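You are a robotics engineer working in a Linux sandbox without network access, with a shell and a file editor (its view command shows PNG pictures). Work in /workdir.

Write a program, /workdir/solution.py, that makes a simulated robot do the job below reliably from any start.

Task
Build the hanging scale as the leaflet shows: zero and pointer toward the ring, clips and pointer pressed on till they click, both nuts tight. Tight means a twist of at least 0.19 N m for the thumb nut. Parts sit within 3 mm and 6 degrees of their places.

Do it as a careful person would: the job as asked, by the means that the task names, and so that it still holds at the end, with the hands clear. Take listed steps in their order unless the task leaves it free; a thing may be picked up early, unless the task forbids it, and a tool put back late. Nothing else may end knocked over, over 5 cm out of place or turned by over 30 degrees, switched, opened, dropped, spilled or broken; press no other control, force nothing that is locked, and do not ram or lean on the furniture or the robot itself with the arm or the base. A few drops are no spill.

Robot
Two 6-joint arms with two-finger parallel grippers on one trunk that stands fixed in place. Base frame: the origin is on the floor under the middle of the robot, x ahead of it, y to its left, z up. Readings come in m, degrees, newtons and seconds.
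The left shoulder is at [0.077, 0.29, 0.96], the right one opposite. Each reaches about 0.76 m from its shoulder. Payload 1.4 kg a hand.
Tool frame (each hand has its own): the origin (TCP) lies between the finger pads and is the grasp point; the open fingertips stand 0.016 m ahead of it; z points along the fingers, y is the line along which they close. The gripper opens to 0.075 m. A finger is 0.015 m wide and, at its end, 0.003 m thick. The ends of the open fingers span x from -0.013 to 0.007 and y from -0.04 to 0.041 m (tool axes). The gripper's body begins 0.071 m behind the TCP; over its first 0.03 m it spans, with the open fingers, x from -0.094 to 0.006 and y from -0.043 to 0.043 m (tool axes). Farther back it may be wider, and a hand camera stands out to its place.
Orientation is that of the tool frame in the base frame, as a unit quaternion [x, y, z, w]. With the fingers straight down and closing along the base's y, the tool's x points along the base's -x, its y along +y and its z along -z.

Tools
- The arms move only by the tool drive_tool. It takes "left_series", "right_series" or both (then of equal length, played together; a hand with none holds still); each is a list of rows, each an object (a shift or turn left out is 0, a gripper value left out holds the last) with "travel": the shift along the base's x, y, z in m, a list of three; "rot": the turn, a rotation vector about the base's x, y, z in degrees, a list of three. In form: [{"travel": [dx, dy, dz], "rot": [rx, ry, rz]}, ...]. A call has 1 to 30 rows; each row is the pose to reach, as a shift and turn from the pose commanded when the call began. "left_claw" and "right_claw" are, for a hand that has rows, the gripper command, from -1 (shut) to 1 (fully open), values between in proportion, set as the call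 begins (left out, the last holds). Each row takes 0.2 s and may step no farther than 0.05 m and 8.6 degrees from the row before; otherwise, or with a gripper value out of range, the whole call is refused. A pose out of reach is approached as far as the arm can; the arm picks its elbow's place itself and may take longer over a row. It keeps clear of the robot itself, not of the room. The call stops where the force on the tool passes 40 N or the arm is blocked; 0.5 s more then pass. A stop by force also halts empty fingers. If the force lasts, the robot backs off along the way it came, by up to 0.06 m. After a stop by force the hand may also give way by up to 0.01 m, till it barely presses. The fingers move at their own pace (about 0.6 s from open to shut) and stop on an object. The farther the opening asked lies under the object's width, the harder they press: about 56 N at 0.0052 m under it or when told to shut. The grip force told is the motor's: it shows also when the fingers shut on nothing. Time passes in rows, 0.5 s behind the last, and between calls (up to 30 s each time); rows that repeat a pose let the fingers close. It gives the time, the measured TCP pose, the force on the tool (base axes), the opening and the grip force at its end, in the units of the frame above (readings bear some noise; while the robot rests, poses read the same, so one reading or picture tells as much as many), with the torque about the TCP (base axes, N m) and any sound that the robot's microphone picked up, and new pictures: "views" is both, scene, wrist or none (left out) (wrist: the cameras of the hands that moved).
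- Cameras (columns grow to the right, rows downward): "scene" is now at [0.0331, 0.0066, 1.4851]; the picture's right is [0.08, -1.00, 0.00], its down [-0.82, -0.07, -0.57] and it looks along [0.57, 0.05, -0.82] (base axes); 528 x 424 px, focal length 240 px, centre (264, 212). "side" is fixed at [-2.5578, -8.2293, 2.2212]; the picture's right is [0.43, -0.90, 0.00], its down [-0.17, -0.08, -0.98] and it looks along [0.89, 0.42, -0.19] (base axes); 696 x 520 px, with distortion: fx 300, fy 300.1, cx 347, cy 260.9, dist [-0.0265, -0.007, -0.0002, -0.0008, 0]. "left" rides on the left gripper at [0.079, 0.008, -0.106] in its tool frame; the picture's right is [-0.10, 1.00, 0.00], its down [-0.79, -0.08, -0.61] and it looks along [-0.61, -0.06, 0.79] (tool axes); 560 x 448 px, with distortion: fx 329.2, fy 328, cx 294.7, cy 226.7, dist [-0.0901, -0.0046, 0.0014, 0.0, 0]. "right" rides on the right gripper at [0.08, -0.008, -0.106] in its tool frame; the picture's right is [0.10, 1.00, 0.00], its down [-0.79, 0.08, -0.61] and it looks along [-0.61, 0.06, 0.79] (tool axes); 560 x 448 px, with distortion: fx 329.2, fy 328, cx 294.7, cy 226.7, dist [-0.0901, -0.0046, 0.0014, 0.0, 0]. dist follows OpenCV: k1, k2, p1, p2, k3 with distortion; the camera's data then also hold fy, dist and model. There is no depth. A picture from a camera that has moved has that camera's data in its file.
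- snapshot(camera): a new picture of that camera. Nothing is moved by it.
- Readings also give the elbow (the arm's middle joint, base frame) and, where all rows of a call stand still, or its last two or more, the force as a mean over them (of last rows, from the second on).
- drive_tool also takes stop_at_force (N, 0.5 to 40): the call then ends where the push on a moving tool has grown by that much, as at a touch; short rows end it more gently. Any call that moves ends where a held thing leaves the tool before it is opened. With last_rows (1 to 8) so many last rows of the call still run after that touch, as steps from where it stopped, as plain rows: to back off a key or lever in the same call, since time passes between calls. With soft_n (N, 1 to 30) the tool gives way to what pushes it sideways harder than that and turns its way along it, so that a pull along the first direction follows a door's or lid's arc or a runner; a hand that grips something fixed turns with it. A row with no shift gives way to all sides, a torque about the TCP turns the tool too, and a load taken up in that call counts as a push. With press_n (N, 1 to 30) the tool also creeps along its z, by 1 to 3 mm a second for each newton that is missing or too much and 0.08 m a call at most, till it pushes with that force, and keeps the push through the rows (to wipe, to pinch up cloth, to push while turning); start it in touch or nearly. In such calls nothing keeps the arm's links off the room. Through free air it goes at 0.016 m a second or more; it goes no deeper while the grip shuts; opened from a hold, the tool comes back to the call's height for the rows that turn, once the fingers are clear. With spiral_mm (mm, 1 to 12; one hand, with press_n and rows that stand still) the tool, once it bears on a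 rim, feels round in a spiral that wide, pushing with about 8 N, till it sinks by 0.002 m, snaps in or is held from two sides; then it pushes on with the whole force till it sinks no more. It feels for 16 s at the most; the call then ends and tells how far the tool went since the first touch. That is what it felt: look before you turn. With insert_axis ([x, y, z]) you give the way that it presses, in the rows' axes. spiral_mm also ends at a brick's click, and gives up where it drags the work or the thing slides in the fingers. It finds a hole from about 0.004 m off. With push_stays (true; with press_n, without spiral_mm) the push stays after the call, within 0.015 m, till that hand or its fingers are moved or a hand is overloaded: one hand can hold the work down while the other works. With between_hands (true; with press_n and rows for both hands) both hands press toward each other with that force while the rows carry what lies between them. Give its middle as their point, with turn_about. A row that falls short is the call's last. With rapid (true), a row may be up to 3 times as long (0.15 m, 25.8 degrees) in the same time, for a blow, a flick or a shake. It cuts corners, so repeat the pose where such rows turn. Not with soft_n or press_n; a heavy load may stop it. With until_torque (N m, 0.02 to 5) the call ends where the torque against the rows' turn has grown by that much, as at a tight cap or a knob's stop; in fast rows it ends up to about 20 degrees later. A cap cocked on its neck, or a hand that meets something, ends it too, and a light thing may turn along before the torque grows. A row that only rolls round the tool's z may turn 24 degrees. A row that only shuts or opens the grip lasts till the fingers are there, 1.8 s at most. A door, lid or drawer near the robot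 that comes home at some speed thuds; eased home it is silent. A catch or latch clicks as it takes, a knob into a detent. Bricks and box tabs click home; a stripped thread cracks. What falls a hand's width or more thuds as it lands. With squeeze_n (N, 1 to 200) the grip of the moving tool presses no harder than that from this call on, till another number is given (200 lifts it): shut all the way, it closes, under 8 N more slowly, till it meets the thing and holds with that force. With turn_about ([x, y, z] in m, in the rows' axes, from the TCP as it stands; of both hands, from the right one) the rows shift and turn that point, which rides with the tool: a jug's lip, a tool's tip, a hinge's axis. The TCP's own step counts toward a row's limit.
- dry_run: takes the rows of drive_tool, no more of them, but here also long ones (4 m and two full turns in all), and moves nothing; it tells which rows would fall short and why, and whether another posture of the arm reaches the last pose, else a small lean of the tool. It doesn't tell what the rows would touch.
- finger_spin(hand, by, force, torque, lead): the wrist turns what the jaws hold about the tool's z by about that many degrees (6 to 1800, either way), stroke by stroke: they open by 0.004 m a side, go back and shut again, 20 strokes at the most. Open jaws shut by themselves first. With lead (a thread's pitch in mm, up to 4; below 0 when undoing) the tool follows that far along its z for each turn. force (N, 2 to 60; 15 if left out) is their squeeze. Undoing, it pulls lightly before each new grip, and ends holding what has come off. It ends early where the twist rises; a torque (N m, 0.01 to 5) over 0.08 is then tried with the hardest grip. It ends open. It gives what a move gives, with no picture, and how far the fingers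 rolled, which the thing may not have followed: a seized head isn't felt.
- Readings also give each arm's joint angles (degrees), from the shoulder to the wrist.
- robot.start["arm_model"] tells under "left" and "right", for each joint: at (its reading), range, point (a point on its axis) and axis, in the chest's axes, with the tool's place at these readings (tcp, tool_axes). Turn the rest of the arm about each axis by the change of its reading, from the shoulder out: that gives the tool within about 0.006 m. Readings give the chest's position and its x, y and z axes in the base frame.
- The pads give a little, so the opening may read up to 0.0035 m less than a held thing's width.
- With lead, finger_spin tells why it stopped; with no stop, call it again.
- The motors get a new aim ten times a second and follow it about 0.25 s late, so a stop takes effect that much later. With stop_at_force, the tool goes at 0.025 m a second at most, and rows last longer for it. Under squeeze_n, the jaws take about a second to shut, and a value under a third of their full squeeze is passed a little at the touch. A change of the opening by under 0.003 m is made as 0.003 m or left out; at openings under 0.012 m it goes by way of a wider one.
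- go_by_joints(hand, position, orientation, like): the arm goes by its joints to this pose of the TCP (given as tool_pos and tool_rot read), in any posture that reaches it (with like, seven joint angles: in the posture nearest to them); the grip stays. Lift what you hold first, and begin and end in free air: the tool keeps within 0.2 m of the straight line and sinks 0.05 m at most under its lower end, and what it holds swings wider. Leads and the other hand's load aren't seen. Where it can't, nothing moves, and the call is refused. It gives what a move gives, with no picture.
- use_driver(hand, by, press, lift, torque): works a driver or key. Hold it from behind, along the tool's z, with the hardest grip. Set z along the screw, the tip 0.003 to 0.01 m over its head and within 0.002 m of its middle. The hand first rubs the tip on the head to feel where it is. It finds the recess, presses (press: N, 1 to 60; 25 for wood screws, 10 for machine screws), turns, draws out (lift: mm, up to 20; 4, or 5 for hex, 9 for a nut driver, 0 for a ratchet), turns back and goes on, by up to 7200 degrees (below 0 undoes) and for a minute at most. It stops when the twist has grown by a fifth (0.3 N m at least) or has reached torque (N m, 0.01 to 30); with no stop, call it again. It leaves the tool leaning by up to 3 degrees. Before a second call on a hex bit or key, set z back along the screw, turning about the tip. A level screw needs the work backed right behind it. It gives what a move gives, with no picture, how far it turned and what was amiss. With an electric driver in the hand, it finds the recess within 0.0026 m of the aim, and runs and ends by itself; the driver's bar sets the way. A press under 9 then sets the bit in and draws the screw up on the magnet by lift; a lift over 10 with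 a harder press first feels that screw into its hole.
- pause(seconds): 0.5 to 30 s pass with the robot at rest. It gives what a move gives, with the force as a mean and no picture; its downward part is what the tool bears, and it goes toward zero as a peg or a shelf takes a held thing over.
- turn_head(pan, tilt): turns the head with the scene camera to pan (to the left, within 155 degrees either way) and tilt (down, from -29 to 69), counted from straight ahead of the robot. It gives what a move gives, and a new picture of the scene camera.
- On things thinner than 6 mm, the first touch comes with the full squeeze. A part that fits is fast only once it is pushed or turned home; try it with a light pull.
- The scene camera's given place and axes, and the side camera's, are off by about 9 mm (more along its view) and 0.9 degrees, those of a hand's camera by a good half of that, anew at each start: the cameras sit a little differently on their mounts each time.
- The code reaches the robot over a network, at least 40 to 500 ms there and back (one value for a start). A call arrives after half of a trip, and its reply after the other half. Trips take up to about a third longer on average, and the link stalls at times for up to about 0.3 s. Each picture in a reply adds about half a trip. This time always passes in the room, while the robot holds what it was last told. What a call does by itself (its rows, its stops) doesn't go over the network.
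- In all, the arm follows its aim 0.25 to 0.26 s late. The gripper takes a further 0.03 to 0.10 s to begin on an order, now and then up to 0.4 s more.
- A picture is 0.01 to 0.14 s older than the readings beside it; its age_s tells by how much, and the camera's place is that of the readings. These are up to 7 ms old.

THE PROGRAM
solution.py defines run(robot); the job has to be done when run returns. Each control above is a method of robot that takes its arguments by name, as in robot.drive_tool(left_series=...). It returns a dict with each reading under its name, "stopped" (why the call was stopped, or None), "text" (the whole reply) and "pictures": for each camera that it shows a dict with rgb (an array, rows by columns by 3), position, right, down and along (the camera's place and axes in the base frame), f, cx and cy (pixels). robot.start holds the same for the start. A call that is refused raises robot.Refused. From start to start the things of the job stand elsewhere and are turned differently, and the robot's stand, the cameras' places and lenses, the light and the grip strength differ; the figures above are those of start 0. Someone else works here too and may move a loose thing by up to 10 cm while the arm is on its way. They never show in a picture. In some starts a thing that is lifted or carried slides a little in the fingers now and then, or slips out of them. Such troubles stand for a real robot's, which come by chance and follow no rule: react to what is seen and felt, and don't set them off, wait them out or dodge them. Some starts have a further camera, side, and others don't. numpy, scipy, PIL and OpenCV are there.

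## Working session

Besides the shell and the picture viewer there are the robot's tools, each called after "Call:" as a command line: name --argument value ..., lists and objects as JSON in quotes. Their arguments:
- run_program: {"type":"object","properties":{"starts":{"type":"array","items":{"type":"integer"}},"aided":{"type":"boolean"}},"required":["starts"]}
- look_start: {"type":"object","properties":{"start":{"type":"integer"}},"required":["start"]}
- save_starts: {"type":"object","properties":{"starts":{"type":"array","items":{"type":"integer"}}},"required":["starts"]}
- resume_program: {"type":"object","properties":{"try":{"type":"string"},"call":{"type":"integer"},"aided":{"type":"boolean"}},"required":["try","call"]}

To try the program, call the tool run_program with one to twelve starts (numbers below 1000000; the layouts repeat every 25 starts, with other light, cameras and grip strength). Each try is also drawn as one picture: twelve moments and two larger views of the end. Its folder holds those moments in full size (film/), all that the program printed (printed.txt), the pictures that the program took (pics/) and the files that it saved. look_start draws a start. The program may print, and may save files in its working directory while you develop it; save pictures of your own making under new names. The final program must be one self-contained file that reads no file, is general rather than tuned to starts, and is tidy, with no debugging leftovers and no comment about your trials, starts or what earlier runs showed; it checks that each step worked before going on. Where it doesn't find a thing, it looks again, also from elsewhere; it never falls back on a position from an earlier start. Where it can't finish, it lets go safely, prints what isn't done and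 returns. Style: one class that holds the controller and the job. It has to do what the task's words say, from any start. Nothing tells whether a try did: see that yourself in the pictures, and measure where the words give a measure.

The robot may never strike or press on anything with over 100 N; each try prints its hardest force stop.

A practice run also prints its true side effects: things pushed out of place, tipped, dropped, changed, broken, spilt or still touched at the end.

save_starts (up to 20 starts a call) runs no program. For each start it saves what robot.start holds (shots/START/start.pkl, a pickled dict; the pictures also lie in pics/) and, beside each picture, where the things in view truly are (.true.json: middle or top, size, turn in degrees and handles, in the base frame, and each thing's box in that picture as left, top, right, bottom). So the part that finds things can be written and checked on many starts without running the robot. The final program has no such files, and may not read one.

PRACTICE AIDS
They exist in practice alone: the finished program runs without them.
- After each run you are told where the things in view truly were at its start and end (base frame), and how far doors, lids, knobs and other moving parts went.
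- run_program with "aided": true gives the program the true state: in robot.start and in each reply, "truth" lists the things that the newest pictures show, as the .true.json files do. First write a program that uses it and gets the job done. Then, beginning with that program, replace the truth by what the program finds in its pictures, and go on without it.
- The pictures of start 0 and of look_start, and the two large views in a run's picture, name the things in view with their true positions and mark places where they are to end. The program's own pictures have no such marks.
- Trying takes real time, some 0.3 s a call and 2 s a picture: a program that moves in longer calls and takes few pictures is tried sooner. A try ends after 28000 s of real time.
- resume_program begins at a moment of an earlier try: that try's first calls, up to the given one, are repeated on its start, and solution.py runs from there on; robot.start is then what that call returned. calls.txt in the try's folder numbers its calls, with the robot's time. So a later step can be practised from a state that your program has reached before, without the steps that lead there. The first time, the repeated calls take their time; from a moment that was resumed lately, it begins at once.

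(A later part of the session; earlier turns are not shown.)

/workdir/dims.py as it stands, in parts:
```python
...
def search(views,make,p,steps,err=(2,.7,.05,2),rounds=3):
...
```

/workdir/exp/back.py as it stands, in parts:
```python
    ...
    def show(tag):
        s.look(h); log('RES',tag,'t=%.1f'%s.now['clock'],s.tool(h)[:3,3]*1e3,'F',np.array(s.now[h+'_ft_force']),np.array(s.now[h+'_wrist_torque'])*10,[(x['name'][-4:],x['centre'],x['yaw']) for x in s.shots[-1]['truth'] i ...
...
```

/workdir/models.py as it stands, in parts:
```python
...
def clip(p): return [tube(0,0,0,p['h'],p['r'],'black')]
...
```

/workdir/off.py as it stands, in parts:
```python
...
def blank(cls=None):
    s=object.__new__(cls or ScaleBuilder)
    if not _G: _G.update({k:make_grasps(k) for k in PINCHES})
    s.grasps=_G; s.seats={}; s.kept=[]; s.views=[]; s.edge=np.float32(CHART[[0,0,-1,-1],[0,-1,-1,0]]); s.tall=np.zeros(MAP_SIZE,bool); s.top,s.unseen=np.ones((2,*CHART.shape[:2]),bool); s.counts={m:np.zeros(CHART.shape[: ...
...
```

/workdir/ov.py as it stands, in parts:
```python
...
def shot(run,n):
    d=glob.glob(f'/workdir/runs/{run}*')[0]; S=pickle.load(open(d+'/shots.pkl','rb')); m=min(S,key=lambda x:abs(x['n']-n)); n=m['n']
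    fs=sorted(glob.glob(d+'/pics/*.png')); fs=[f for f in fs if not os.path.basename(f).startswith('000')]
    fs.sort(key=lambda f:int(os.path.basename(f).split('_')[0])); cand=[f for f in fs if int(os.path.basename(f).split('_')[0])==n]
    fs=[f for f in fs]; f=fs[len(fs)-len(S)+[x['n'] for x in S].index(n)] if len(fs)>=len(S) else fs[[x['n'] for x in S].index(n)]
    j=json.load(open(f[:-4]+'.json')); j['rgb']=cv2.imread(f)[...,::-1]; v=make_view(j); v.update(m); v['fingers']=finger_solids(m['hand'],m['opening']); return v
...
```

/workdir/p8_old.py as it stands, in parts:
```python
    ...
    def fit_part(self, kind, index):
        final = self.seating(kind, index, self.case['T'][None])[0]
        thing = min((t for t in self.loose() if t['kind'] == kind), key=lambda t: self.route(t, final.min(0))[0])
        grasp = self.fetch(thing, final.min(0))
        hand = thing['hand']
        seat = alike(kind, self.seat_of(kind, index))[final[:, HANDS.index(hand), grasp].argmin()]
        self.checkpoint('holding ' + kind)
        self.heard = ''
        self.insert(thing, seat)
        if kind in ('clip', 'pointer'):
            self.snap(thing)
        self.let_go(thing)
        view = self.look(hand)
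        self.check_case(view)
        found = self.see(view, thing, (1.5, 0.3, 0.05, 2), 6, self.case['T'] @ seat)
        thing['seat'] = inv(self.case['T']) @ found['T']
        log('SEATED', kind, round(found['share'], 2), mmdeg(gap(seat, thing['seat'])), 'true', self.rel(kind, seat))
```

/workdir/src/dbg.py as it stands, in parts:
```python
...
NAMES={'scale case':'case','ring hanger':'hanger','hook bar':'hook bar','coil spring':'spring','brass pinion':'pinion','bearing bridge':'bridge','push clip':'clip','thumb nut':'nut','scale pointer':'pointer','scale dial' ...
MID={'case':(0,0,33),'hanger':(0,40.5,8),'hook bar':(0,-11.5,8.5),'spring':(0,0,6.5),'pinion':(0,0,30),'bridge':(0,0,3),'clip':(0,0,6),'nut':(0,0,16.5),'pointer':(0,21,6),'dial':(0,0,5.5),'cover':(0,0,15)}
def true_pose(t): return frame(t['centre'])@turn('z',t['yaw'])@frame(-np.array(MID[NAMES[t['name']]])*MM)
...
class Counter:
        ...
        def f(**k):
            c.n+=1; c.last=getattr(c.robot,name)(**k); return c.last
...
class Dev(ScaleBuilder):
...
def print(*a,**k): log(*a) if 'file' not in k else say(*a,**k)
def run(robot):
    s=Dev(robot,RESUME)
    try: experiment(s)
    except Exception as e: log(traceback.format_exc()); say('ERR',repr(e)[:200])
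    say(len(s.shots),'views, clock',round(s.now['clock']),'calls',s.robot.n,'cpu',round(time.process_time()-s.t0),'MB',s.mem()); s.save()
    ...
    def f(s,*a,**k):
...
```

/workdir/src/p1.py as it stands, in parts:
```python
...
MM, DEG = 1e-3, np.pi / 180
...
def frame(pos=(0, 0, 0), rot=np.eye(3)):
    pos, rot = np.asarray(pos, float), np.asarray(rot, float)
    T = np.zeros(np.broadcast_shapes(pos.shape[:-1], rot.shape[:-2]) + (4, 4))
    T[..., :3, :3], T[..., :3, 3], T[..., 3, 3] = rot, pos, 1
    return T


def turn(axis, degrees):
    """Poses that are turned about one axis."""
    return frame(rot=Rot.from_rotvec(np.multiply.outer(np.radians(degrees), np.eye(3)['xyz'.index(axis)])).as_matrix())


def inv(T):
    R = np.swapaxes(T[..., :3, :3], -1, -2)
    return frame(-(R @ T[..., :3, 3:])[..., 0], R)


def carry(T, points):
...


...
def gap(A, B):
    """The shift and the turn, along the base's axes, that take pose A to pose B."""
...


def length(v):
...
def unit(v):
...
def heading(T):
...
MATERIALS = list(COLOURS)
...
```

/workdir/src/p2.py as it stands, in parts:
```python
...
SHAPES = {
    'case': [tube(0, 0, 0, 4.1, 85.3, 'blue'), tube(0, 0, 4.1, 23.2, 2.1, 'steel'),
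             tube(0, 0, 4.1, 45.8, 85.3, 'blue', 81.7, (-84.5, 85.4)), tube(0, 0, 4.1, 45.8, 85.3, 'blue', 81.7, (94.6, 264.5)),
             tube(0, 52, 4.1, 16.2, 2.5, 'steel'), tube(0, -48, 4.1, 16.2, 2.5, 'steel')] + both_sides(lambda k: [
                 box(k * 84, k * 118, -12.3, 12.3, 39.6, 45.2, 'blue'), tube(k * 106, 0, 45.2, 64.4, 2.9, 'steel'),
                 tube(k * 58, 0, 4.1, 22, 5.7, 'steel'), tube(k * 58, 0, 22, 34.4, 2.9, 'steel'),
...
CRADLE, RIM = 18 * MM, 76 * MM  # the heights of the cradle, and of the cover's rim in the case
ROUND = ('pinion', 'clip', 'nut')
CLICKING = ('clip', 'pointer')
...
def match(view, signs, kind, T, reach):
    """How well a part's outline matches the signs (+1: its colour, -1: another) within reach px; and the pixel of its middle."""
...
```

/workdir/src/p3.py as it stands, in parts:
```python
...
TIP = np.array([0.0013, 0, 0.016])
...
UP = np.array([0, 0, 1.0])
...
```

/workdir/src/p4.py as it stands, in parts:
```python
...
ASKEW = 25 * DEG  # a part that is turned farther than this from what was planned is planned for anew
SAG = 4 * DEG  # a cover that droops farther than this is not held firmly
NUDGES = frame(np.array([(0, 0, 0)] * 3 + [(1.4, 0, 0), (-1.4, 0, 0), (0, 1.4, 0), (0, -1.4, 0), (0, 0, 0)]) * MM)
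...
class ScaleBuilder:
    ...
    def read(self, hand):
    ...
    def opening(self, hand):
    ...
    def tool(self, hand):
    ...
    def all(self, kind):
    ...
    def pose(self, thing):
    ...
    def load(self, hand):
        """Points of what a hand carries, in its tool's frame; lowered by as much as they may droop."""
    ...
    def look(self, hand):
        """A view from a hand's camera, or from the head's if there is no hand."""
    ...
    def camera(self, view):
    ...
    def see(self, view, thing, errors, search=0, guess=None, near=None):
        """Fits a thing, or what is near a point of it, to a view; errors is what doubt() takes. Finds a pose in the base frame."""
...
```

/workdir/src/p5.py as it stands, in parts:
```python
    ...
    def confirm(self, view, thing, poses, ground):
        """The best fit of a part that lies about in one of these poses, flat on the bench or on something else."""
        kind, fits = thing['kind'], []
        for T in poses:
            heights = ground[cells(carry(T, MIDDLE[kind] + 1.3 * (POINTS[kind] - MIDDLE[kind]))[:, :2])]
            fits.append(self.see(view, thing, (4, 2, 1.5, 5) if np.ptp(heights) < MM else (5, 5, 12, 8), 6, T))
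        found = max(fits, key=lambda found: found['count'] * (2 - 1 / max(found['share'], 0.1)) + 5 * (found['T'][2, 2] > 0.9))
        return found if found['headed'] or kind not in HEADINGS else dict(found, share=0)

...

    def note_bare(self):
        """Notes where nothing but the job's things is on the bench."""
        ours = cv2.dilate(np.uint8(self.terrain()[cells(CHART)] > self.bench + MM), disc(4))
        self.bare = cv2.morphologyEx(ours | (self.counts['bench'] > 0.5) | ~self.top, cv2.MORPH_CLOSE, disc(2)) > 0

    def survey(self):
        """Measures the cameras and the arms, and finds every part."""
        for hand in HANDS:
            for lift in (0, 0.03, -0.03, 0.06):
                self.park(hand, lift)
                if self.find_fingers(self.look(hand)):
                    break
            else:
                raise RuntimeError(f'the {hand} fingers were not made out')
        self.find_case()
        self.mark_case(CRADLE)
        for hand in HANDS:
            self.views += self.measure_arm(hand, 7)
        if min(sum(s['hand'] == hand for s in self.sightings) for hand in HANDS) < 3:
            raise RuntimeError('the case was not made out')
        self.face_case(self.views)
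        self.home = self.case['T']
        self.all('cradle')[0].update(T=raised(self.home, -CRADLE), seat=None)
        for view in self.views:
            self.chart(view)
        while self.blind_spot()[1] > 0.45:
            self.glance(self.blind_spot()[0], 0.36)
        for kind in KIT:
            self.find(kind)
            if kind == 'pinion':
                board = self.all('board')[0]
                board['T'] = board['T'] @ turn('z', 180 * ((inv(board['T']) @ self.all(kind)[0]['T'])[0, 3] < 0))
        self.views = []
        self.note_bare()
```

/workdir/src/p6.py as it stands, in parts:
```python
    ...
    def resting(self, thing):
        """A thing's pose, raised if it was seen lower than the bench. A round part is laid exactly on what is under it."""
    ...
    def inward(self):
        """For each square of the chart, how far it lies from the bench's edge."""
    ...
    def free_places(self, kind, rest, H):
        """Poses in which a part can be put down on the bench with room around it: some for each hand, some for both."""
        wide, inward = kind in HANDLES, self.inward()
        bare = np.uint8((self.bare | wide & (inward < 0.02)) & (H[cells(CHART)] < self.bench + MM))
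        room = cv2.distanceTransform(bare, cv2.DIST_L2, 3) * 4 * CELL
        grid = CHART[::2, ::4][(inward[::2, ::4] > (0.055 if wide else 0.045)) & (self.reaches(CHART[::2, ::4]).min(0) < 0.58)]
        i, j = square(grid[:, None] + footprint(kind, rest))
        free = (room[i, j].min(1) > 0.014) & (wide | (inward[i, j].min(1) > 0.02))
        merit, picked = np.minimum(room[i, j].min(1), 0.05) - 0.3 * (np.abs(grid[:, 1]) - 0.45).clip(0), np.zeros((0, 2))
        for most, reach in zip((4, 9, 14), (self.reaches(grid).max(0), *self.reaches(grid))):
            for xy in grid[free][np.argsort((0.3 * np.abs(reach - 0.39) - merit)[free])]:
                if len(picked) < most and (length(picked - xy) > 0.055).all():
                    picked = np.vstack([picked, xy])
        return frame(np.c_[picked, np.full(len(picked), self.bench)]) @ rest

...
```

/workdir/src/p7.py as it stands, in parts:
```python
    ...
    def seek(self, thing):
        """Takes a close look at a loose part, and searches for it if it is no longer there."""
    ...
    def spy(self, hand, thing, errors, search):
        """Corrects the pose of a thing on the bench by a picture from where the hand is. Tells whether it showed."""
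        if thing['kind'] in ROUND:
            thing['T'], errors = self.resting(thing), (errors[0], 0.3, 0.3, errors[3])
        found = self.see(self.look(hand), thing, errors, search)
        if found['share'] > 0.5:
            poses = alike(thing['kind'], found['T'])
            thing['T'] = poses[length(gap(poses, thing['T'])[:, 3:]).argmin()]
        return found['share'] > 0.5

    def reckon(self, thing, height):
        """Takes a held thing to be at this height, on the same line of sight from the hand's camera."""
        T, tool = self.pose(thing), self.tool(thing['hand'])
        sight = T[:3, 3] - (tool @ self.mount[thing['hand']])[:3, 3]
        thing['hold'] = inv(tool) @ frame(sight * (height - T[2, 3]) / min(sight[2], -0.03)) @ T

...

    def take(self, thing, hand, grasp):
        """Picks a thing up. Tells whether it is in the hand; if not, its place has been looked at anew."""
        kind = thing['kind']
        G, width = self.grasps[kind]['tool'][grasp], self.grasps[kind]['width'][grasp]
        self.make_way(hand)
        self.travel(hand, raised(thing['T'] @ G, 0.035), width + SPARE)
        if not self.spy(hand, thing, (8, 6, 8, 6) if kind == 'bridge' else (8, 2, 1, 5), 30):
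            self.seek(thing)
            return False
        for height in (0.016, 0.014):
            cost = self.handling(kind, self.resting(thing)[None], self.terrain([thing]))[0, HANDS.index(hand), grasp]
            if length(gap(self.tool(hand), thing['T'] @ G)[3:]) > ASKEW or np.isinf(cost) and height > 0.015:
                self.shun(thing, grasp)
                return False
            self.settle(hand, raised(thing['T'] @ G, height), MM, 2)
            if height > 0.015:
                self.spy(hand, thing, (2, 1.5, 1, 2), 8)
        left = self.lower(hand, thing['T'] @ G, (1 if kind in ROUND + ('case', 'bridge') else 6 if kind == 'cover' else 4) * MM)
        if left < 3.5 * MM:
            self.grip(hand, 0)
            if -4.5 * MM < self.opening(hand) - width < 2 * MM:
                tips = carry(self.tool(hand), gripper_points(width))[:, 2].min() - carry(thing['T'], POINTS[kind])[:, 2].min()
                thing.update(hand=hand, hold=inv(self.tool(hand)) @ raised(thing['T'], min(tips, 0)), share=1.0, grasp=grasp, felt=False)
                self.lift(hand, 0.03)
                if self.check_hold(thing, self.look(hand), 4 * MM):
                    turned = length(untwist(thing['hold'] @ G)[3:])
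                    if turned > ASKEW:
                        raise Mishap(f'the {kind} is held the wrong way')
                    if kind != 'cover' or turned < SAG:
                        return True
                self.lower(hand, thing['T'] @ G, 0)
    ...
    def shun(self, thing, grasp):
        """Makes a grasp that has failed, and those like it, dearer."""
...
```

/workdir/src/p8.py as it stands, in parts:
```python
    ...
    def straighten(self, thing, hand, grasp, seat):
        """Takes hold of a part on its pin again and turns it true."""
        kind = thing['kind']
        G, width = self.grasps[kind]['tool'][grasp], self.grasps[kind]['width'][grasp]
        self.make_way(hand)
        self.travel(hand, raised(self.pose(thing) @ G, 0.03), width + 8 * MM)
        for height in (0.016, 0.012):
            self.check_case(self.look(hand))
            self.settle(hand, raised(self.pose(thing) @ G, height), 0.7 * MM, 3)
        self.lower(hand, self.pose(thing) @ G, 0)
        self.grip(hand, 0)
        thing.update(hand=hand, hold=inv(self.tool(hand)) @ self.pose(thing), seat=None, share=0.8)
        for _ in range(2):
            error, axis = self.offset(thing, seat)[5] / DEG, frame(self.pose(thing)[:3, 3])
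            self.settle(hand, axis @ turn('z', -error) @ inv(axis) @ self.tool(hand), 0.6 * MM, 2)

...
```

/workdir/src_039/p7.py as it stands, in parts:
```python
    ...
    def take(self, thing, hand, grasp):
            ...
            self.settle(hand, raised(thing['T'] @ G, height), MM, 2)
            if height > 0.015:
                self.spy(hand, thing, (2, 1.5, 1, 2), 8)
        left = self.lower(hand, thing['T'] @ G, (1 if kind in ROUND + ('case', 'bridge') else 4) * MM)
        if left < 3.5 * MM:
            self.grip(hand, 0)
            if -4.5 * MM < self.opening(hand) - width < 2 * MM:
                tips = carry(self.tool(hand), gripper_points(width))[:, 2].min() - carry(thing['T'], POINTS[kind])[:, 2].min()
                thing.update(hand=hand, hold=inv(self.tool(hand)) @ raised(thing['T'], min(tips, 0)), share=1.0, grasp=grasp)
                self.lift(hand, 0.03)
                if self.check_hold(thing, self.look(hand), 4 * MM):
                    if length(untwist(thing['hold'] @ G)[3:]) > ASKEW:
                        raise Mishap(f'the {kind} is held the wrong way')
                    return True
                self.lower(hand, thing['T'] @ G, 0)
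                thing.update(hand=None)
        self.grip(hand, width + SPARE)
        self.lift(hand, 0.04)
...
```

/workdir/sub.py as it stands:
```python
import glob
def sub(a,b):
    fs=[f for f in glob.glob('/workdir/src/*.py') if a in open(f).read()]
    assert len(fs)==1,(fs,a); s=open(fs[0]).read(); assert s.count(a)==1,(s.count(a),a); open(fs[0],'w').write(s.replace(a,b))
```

```bash
cd /workdir && cp -r src src_047 && cat > ed11.py <<'EOF'
from sub import sub
# A: board level, anchored on the pinion
sub('''            fits.append(self.see(view, thing, (4, 2, 1.5, 5) if np.ptp(heights) < MM else (5, 5, 12, 8), 6, T))''',
'''            fits.append(self.see(view, thing, (4, 2, 1.5, 5) if np.ptp(heights) < MM or kind == 'board' else (5, 5, 12, 8), 6, T))''')
sub('''    def note_bare(self):''','''    def place_board(self):
        """Lays the board flat on the bench, with its outer pin under the pinion if that stands there: its ends seldom both show."""
        board, foot = self.all('board')[0], self.all('pinion')[0]['T'][:3, 3]
        poses = frame((*board['T'][:2, 3], self.bench)) @ turn('z', heading(board['T']) + np.array([0, 180]))
        board['T'] = min(poses, key=lambda T: length(carry(T, PEG) - foot))
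        miss = carry(inv(board['T']), foot) - PEG
        if abs(miss[0]) < 0.06 and abs(miss[1]) < 0.015:
            board['T'] = board['T'] @ frame(miss * (1, 0, 0))

    def note_bare(self):''')
sub('''                board = self.all('board')[0]
                board['T'] = board['T'] @ turn('z', 180 * ((inv(board['T']) @ self.all(kind)[0]['T'])[0, 3] < 0))
''','''                self.place_board()
''')
sub('''ROUND = ('pinion', 'clip', 'nut')''','''PEG = np.array([105, -27, 8]) * MM  # where the pinion stands on the board
ROUND = ('pinion', 'clip', 'nut')''')
# E: wide parts need most of their footprint on the bench
sub('''(wide | (inward[i, j].min(1) > 0.02))''','''(self.top[i, j].mean(1) > 0.72 if wide else inward[i, j].min(1) > 0.02)''')
# D: spy
sub('''        if thing['kind'] in ROUND:
            thing['T'], errors = self.resting(thing), (errors[0], 0.3, 0.3, errors[3])
        found = self.see(self.look(hand), thing, errors, search)
''','''        view = self.look(hand)
        if thing['kind'] in ROUND:
            glancing = unit(thing['T'][:3, 3] - self.camera(view)[:3, 3])[2] > -0.6
            thing['T'], errors = self.resting(thing), (errors[0], 3 if glancing else 0.3, 0.3, errors[3])
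        found = self.see(view, thing, errors, search)
''')
sub('''            self.seek(thing)
            return False
        for height in (0.016, 0.014):''','''            self.seek(thing)
            self.shun(thing, grasp)
            return False
        for height in (0.016, 0.014):''')
# B: hold
s=open('src/p7.py').read()
a=s.index("    def reckon(self"); b=s.index("    def take(self")
s=s[:a]+'''    def sight(self, thing):
        """The direction in which a hand's camera sees what that hand holds."""
        return unit(self.pose(thing)[:3, 3] - (self.tool(thing['hand']) @ self.mount[thing['hand']])[:3, 3])

    def reckon(self, thing, height):
        """Takes a held thing to be at this height on its line of sight, as far as its size in the picture allows."""
        T, sight = self.pose(thing), self.sight(thing)
        depth = np.clip(thing['depth'] + (height - T[2, 3]) / min(sight[2], -0.2), -DEPTH, DEPTH)
        thing.update(hold=inv(self.tool(thing['hand'])) @ frame(sight * (depth - thing['depth'])) @ T, depth=depth)

    def swivelled(self, hand, T, turns):
        """The poses of a held thing after these turns between the pads."""
        pivot = self.tool(hand) @ frame(TIP - 3 * MM * UP)
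        return pivot @ turns @ inv(pivot) @ T

    def check_hold(self, thing, view, play=1.5 * MM):
        """Corrects how a thing sits in the fingers by a view. Tells whether it is still there."""
        hand, kind, T, sight = thing['hand'], thing['kind'], self.pose(thing), self.sight(thing)
        last, lean = frame(-sight * thing['depth']) @ T, 1 if kind in ('dial', 'cover') else 0.05

        def better(found, guesses, errors, search, margin):
            return max([found] + [self.see(view, thing, errors, search, guess) for guess in guesses],
                       key=lambda f: f['share'] + margin * (f is found))

        found = self.see(view, thing, (0.3, 0.3, lean, 0.5), 0, last)
        if found['share'] < 0.95 * thing['share']:
            found = better(found, [last], (2, 1.5, lean, 2), 8, 0.06)
        if kind == 'cover':
            found = better(found, self.swivelled(hand, last, turn('y', [2, -2, 4, -4])), (1, 1, 1.5, 1), 0, 0.04)
        if kind in ROUND and found['share'] < 0.8 * thing['share']:
            found = better(found, frame(np.outer((0, 5, -5, 10, -10), sight) * MM) @ last, (1.5, 1.5, lean, 2), 12, 0.12)
        if kind not in ROUND and found['share'] < (0.35 if kind == 'pointer' else 0.5):
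            turns = np.vstack([turn('y', [0, 6, -6, 15, -15]), turn('z', [5, -5])])
            tries = [self.see(view, thing, (3, 3, 5, 4), 16, guess) for guess in self.swivelled(hand, last, turns)]
            signs = self.signs(view, MATERIALS[SHAPES[kind][0]['material']], [thing])
            found = max([found] + tries, key=lambda f: f['share'] + 2 * match(view, signs, kind, f['seen'], 0)[0] + 0.25 * (f is found))
        if found['share'] > 0.35:
            thing.update(hold=inv(self.tool(hand)) @ frame(sight * thing['depth']) @ found['T'], share=max(found['share'], 0.6))
            x = gap(last, found['T'])
            if length(np.cross(x[:3], sight)) < play and length(x[3:]) < ASKEW and kind != 'cover':
                self.reckon(thing, T[2, 3])
        return found['share'] > 0.35 and self.opening(hand) > 0.7 * MM

'''+s[b:]
open('src/p7.py','w').write(s)
sub('''share=1.0, grasp=grasp, felt=False)''','''grasp=grasp)
                thing.update(share=1.0, depth=0, felt=False)''')
sub('''seat=None, share=0.8)''','''seat=None, share=0.8, depth=0)''')
sub('''SAG = 4 * DEG''','''DEPTH = 4 * MM  # how far a held part may lie behind or before where its size in the picture puts it
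SAG = 4 * DEG''')
EOF
python ed11.py; cat > replay.py <<'EOF'
# replay.py RUN [kind-regex] [-v]: runs check_hold again over the stored shots of each hold
import sys,re
exec(open('/workdir/ov.py').read().split("if __name__")[0])
MID.update({'hanger':(0,40.3,8),'hook bar':(0,-11.5,8)})
V='-v' in sys.argv; A=[a for a in sys.argv[1:] if a[0]!='-']
for d in sorted(glob.glob(f'/workdir/runs/{A[0]}*')):
    S=pickle.load(open(d+'/shots.pkl','rb')); run=d.split('/')[-1]; eps=[]; prev=None
    for m in S:
        held=[k for k,T,h,se in m['poses'] if h and h==m['hand']]; k=held[0] if held else None
        if k and (k!=prev or m['tag']=='take'): eps.append((k,[]))
        if k: eps[-1][1].append(m)
        prev=k
    for k,ms in eps:
        if not re.search(A[1] if A[1:] else '.',k): continue
        state=None; R=[]
        for m in ms[:14]:
            v=shot(run,m['n']); s=blank(); h=v['hand']; tool=v['camera']@inv(v['mount']); s.mount={h:v['mount']}; s.tool=lambda h:tool; s.camera=lambda v:v['camera']; s.opening=lambda h:v['opening']; s.bench=.74
            C=[T for kk,T,hh,se in v['poses'] if kk=='case'][0]
            s.things=[dict(kind=kk,T=P,hand=hh,seat=inv(C)@P if se else None,hold=inv(tool)@P) for kk,P,hh,se in v['poses']]; t=[t for t in s.things if t['hand']][0]; old=s.pose(t)
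            t.update(state or dict(share=1.,depth=0)); H0=t['hold']; fs=[]; see=s.see
            def spy(*a,**kw): f=see(*a,**kw); fs.append(f); return f
            s.see=spy; ok=s.check_hold(t,v,1.5*MM if state else 4*MM); state={x:t[x] for x in('hold','share','depth')}
            tr=[x for x in m['truth'] if x['name'] in NAMES]; cf=[f for f in m['fits'] if f[0]=='case']; c=[true_pose(x) for x in tr if NAMES[x['name']]=='case']; p=[x for x in tr if NAMES[x['name']]==k]
            e=eo=np.full(3,np.nan); ray=s.sight(t); side=unit(np.cross(ray,UP)); B=np.array([ray,side,np.cross(side,ray)]); tt=-1
            if cf and c and p and k!='case':
                x=min(p,key=lambda x:length(np.array(x['centre'])-old[:3,3])); P=(cf[-1][1]@inv(c[0]))@np.r_[x['centre'],1]; mid=np.array(MID[k])*MM; tt=x['tilt']
                e,eo=[B@(carry(T,mid)-P[:3])*1e3 for T in(s.pose(t),old)]
            j=gap(H0,t['hold']); R.append([ok,max(f['share'] for f in fs),len(fs),t['depth']*1e3,length(j[:3])*1e3,length(j[3:])/DEG,*e,*eo])
            if V: print('     ',m['n'],m['tag'],np.array(R[-1]),tt)
        R=np.array(R); import warnings; warnings.simplefilter('ignore')
        print(run[-3:],k,ms[0]['n'],len(R),'fail',int((R[:,0]==0).sum()),'share %.2f/%.2f'%(R[:,1].min(),np.median(R[:,1])),'depth %.1f'%R[-1,3],'jump %.1fmm %.0fdeg'%tuple(R[1:,4:6].max(0,initial=0)),'new',np.nanmedian(R[:,6:9],0),'old',np.nanmedian(R[:,9:],0))
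EOF
time python replay.py 047 "pinion|nut"
```

```text
107 pinion 351 14 fail 0 share 0.44/0.50 depth -0.3 jump 0.7mm 0deg new [-8.4 -0.5 -0.3] old [-8.6 -0.8 -2. ]
108 pinion 328 14 fail 0 share 0.46/0.51 depth -4.0 jump 9.9mm 0deg new [11.  -0.1  0.1] old [-0.5 -0.3  0.4]
108 nut 611 2 fail 0 share 0.69/0.70 depth 0.0 jump 0.1mm 0deg new [nan nan nan] old [nan nan nan]
108 nut 631 14 fail 0 share 0.63/0.71 depth -3.8 jump 0.7mm 0deg new [3.4 0.4 1.2] old [-2.3  0.2 -0.5]
108 nut 717 13 fail 0 share 0.63/0.73 depth 0.1 jump 0.1mm 0deg new [-1.5 -0.3  1.1] old [-0.9 -0.6  1.2]
108 nut 878 2 fail 0 share 0.55/0.56 depth -0.1 jump 0.4mm 0deg new [nan nan nan] old [nan nan nan]
108 nut 898 2 fail 0 share 0.77/0.78 depth -1.2 jump 1.9mm 0deg new [nan nan nan] old [nan nan nan]
108 nut 915 14 fail 0 share 0.62/0.70 depth -4.0 jump 0.2mm 0deg new [ 3.9 -0.3 -1.5] old [-2.3 -0.5 -3.3]
108 nut 1056 12 fail 0 share 0.72/0.77 depth -3.7 jump 0.1mm 0deg new [ 0.8  1.5 -0.5] old [-0.9  1.2 -0.8]
110 pinion 331 14 fail 0 share 0.48/0.51 depth -3.9 jump 0.2mm 0deg new [ 3.   0.  -0.3] old [-4.7  0.2 -1.5]
110 nut 672 2 fail 0 share 0.70/0.71 depth 1.6 jump 0.4mm 0deg new [nan nan nan] old [nan nan nan]
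110 nut 693 14 fail 0 share 0.53/0.66 depth -3.9 jump 4.9mm 0deg new [ 3.8 -0.7  1.1] old [-2.9 -1.  -1. ]
110 nut 859 10 fail 0 share 0.60/0.67 depth -1.1 jump 0.2mm 0deg new [-2.2 -0.7  0.9] old [-1.  -1.1  0.9]
110 nut 1017 2 fail 0 share 0.71/0.72 depth -4.0 jump 0.1mm 0deg new [nan nan nan] old [nan nan nan]
110 nut 1037 12 fail 0 share 0.91/0.97 depth -1.9 jump 0.3mm 0deg new [1.6 1.4 1.3] old [-0.6  1.3  1.1]
111 nut 108 2 fail 0 share 0.90/0.95 depth -4.0 jump 0.2mm 0deg new [nan nan nan] old [nan nan nan]
111 pinion 387 10 fail 3 share 0.40/0.41 depth -0.9 jump 1.2mm 0deg new [-19.6  -0.3  10.8] old [-18.9   0.1   0.5]
111 pinion 447 2 fail 0 share 0.62/0.68 depth -0.4 jump 0.1mm 0deg new [nan nan nan] old [nan nan nan]
111 pinion 466 2 fail 0 share 0.53/0.56 depth -0.8 jump 0.3mm 0deg new [nan nan nan] old [nan nan nan]
111 pinion 485 5 fail 0 share 0.48/0.48 depth 0.2 jump 0.2mm 0deg new [-2.  -0.4  0.6] old [-2.3 -0.6  0.2]
111 nut 1023 12 fail 0 share 0.65/0.70 depth -3.4 jump 0.3mm 0deg new [-2.3  0.2  0.4] old [-1.6  0.4  0.2]
111 nut 1339 2 fail 0 share 0.76/0.77 depth 0.8 jump 0.0mm 0deg new [nan nan nan] old [nan nan nan]
111 nut 1356 13 fail 0 share 0.69/0.76 depth -3.9 jump 0.6mm 0deg new [ 0.6 -0.6 -1. ] old [-1.  -0.1 -1.7]
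112 nut 110 2 fail 0 share 0.61/0.65 depth -2.7 jump 0.1mm 0deg new [nan nan nan] old [nan nan nan]
112 pinion 337 4 fail 1 share 0.38/0.48 depth 0.7 jump 0.2mm 0deg new [-6.   0.3 -0.1] old [-5.5  0.5  1.3]
112 pinion 364 14 fail 0 share 0.46/0.49 depth -0.7 jump 1.4mm 0deg new [-0.5 -0.1 -0.6] old [-1.  -0.4 -1.1]
112 pinion 443 6 fail 0 share 0.43/0.49 depth 0.0 jump 0.1mm 0deg new [-5.5 -0.3  0.1] old [-0.8 -0.2 -0. ]
113 pinion 334 2 fail 0 share 0.53/0.58 depth -4.0 jump 0.0mm 0deg new [nan nan nan] old [nan nan nan]
113 pinion 354 10 fail 0 share 0.50/0.53 depth -4.0 jump 5.9mm 0deg new [ 4.7 -0.5  0.9] old [ 0.2 -0.9  0.7]
113 nut 878 14 fail 0 share 0.96/1.00 depth -3.7 jump 0.2mm 0deg new [-1.2  0.5  1.1] old [-16.7   0.7   0.5]
114 pinion 437 2 fail 0 share 0.54/0.57 depth -4.0 jump 0.1mm 0deg new [nan nan nan] old [nan nan nan]
114 pinion 457 7 fail 0 share 0.48/0.52 depth 0.1 jump 0.3mm 0deg new [-0.7  0.  -0.3] old [-0.6 -0.2 -0.4]
real	0m39.833s
user	0m37.830s
sys	0m0.597s
```

```bash
cd /workdir && ls && wc -l src/*.py
```

```text
__pycache__
adds.py
aimerr.py
base.py
bias.py
build.py
calib.pkl
calib.py
calib2.py
caseT.pkl
cl.py
cov.py
crop.py
det.py
dev.py
dims.py
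dry.py
dt.py
ed.py
ed.tmp.py
ed10.py
ed11.py
ed6.py
ed7.py
ed8.py
ed9.py
exp
ffit.py
fitall.py
grid.py
hold.py
kin.py
lg.py
models.py
mont.py
nut.py
o1.txt
o2.txt
off.py
ov.py
p8_old.py
params.pkl
pc.py
pics
pin.py
refit.py
replay.py
runs
shapefit.py
shots
showstep.py
slides.py
solution.py
src
src_039
src_047
st.py
start0
sub.py
t.py
t1.py
t2.py
t3.py
t4.py
tile.py
tilts.py
tr.py
tv.py
v
vis.py
why.py
zoom.py
   124 src/dbg.py
     4 src/end.py
   382 src/p1.py
   214 src/p2.py
   133 src/p3.py
   316 src/p4.py
   251 src/p5.py
   195 src/p6.py
   306 src/p7.py
   290 src/p8.py
  2215 total
```

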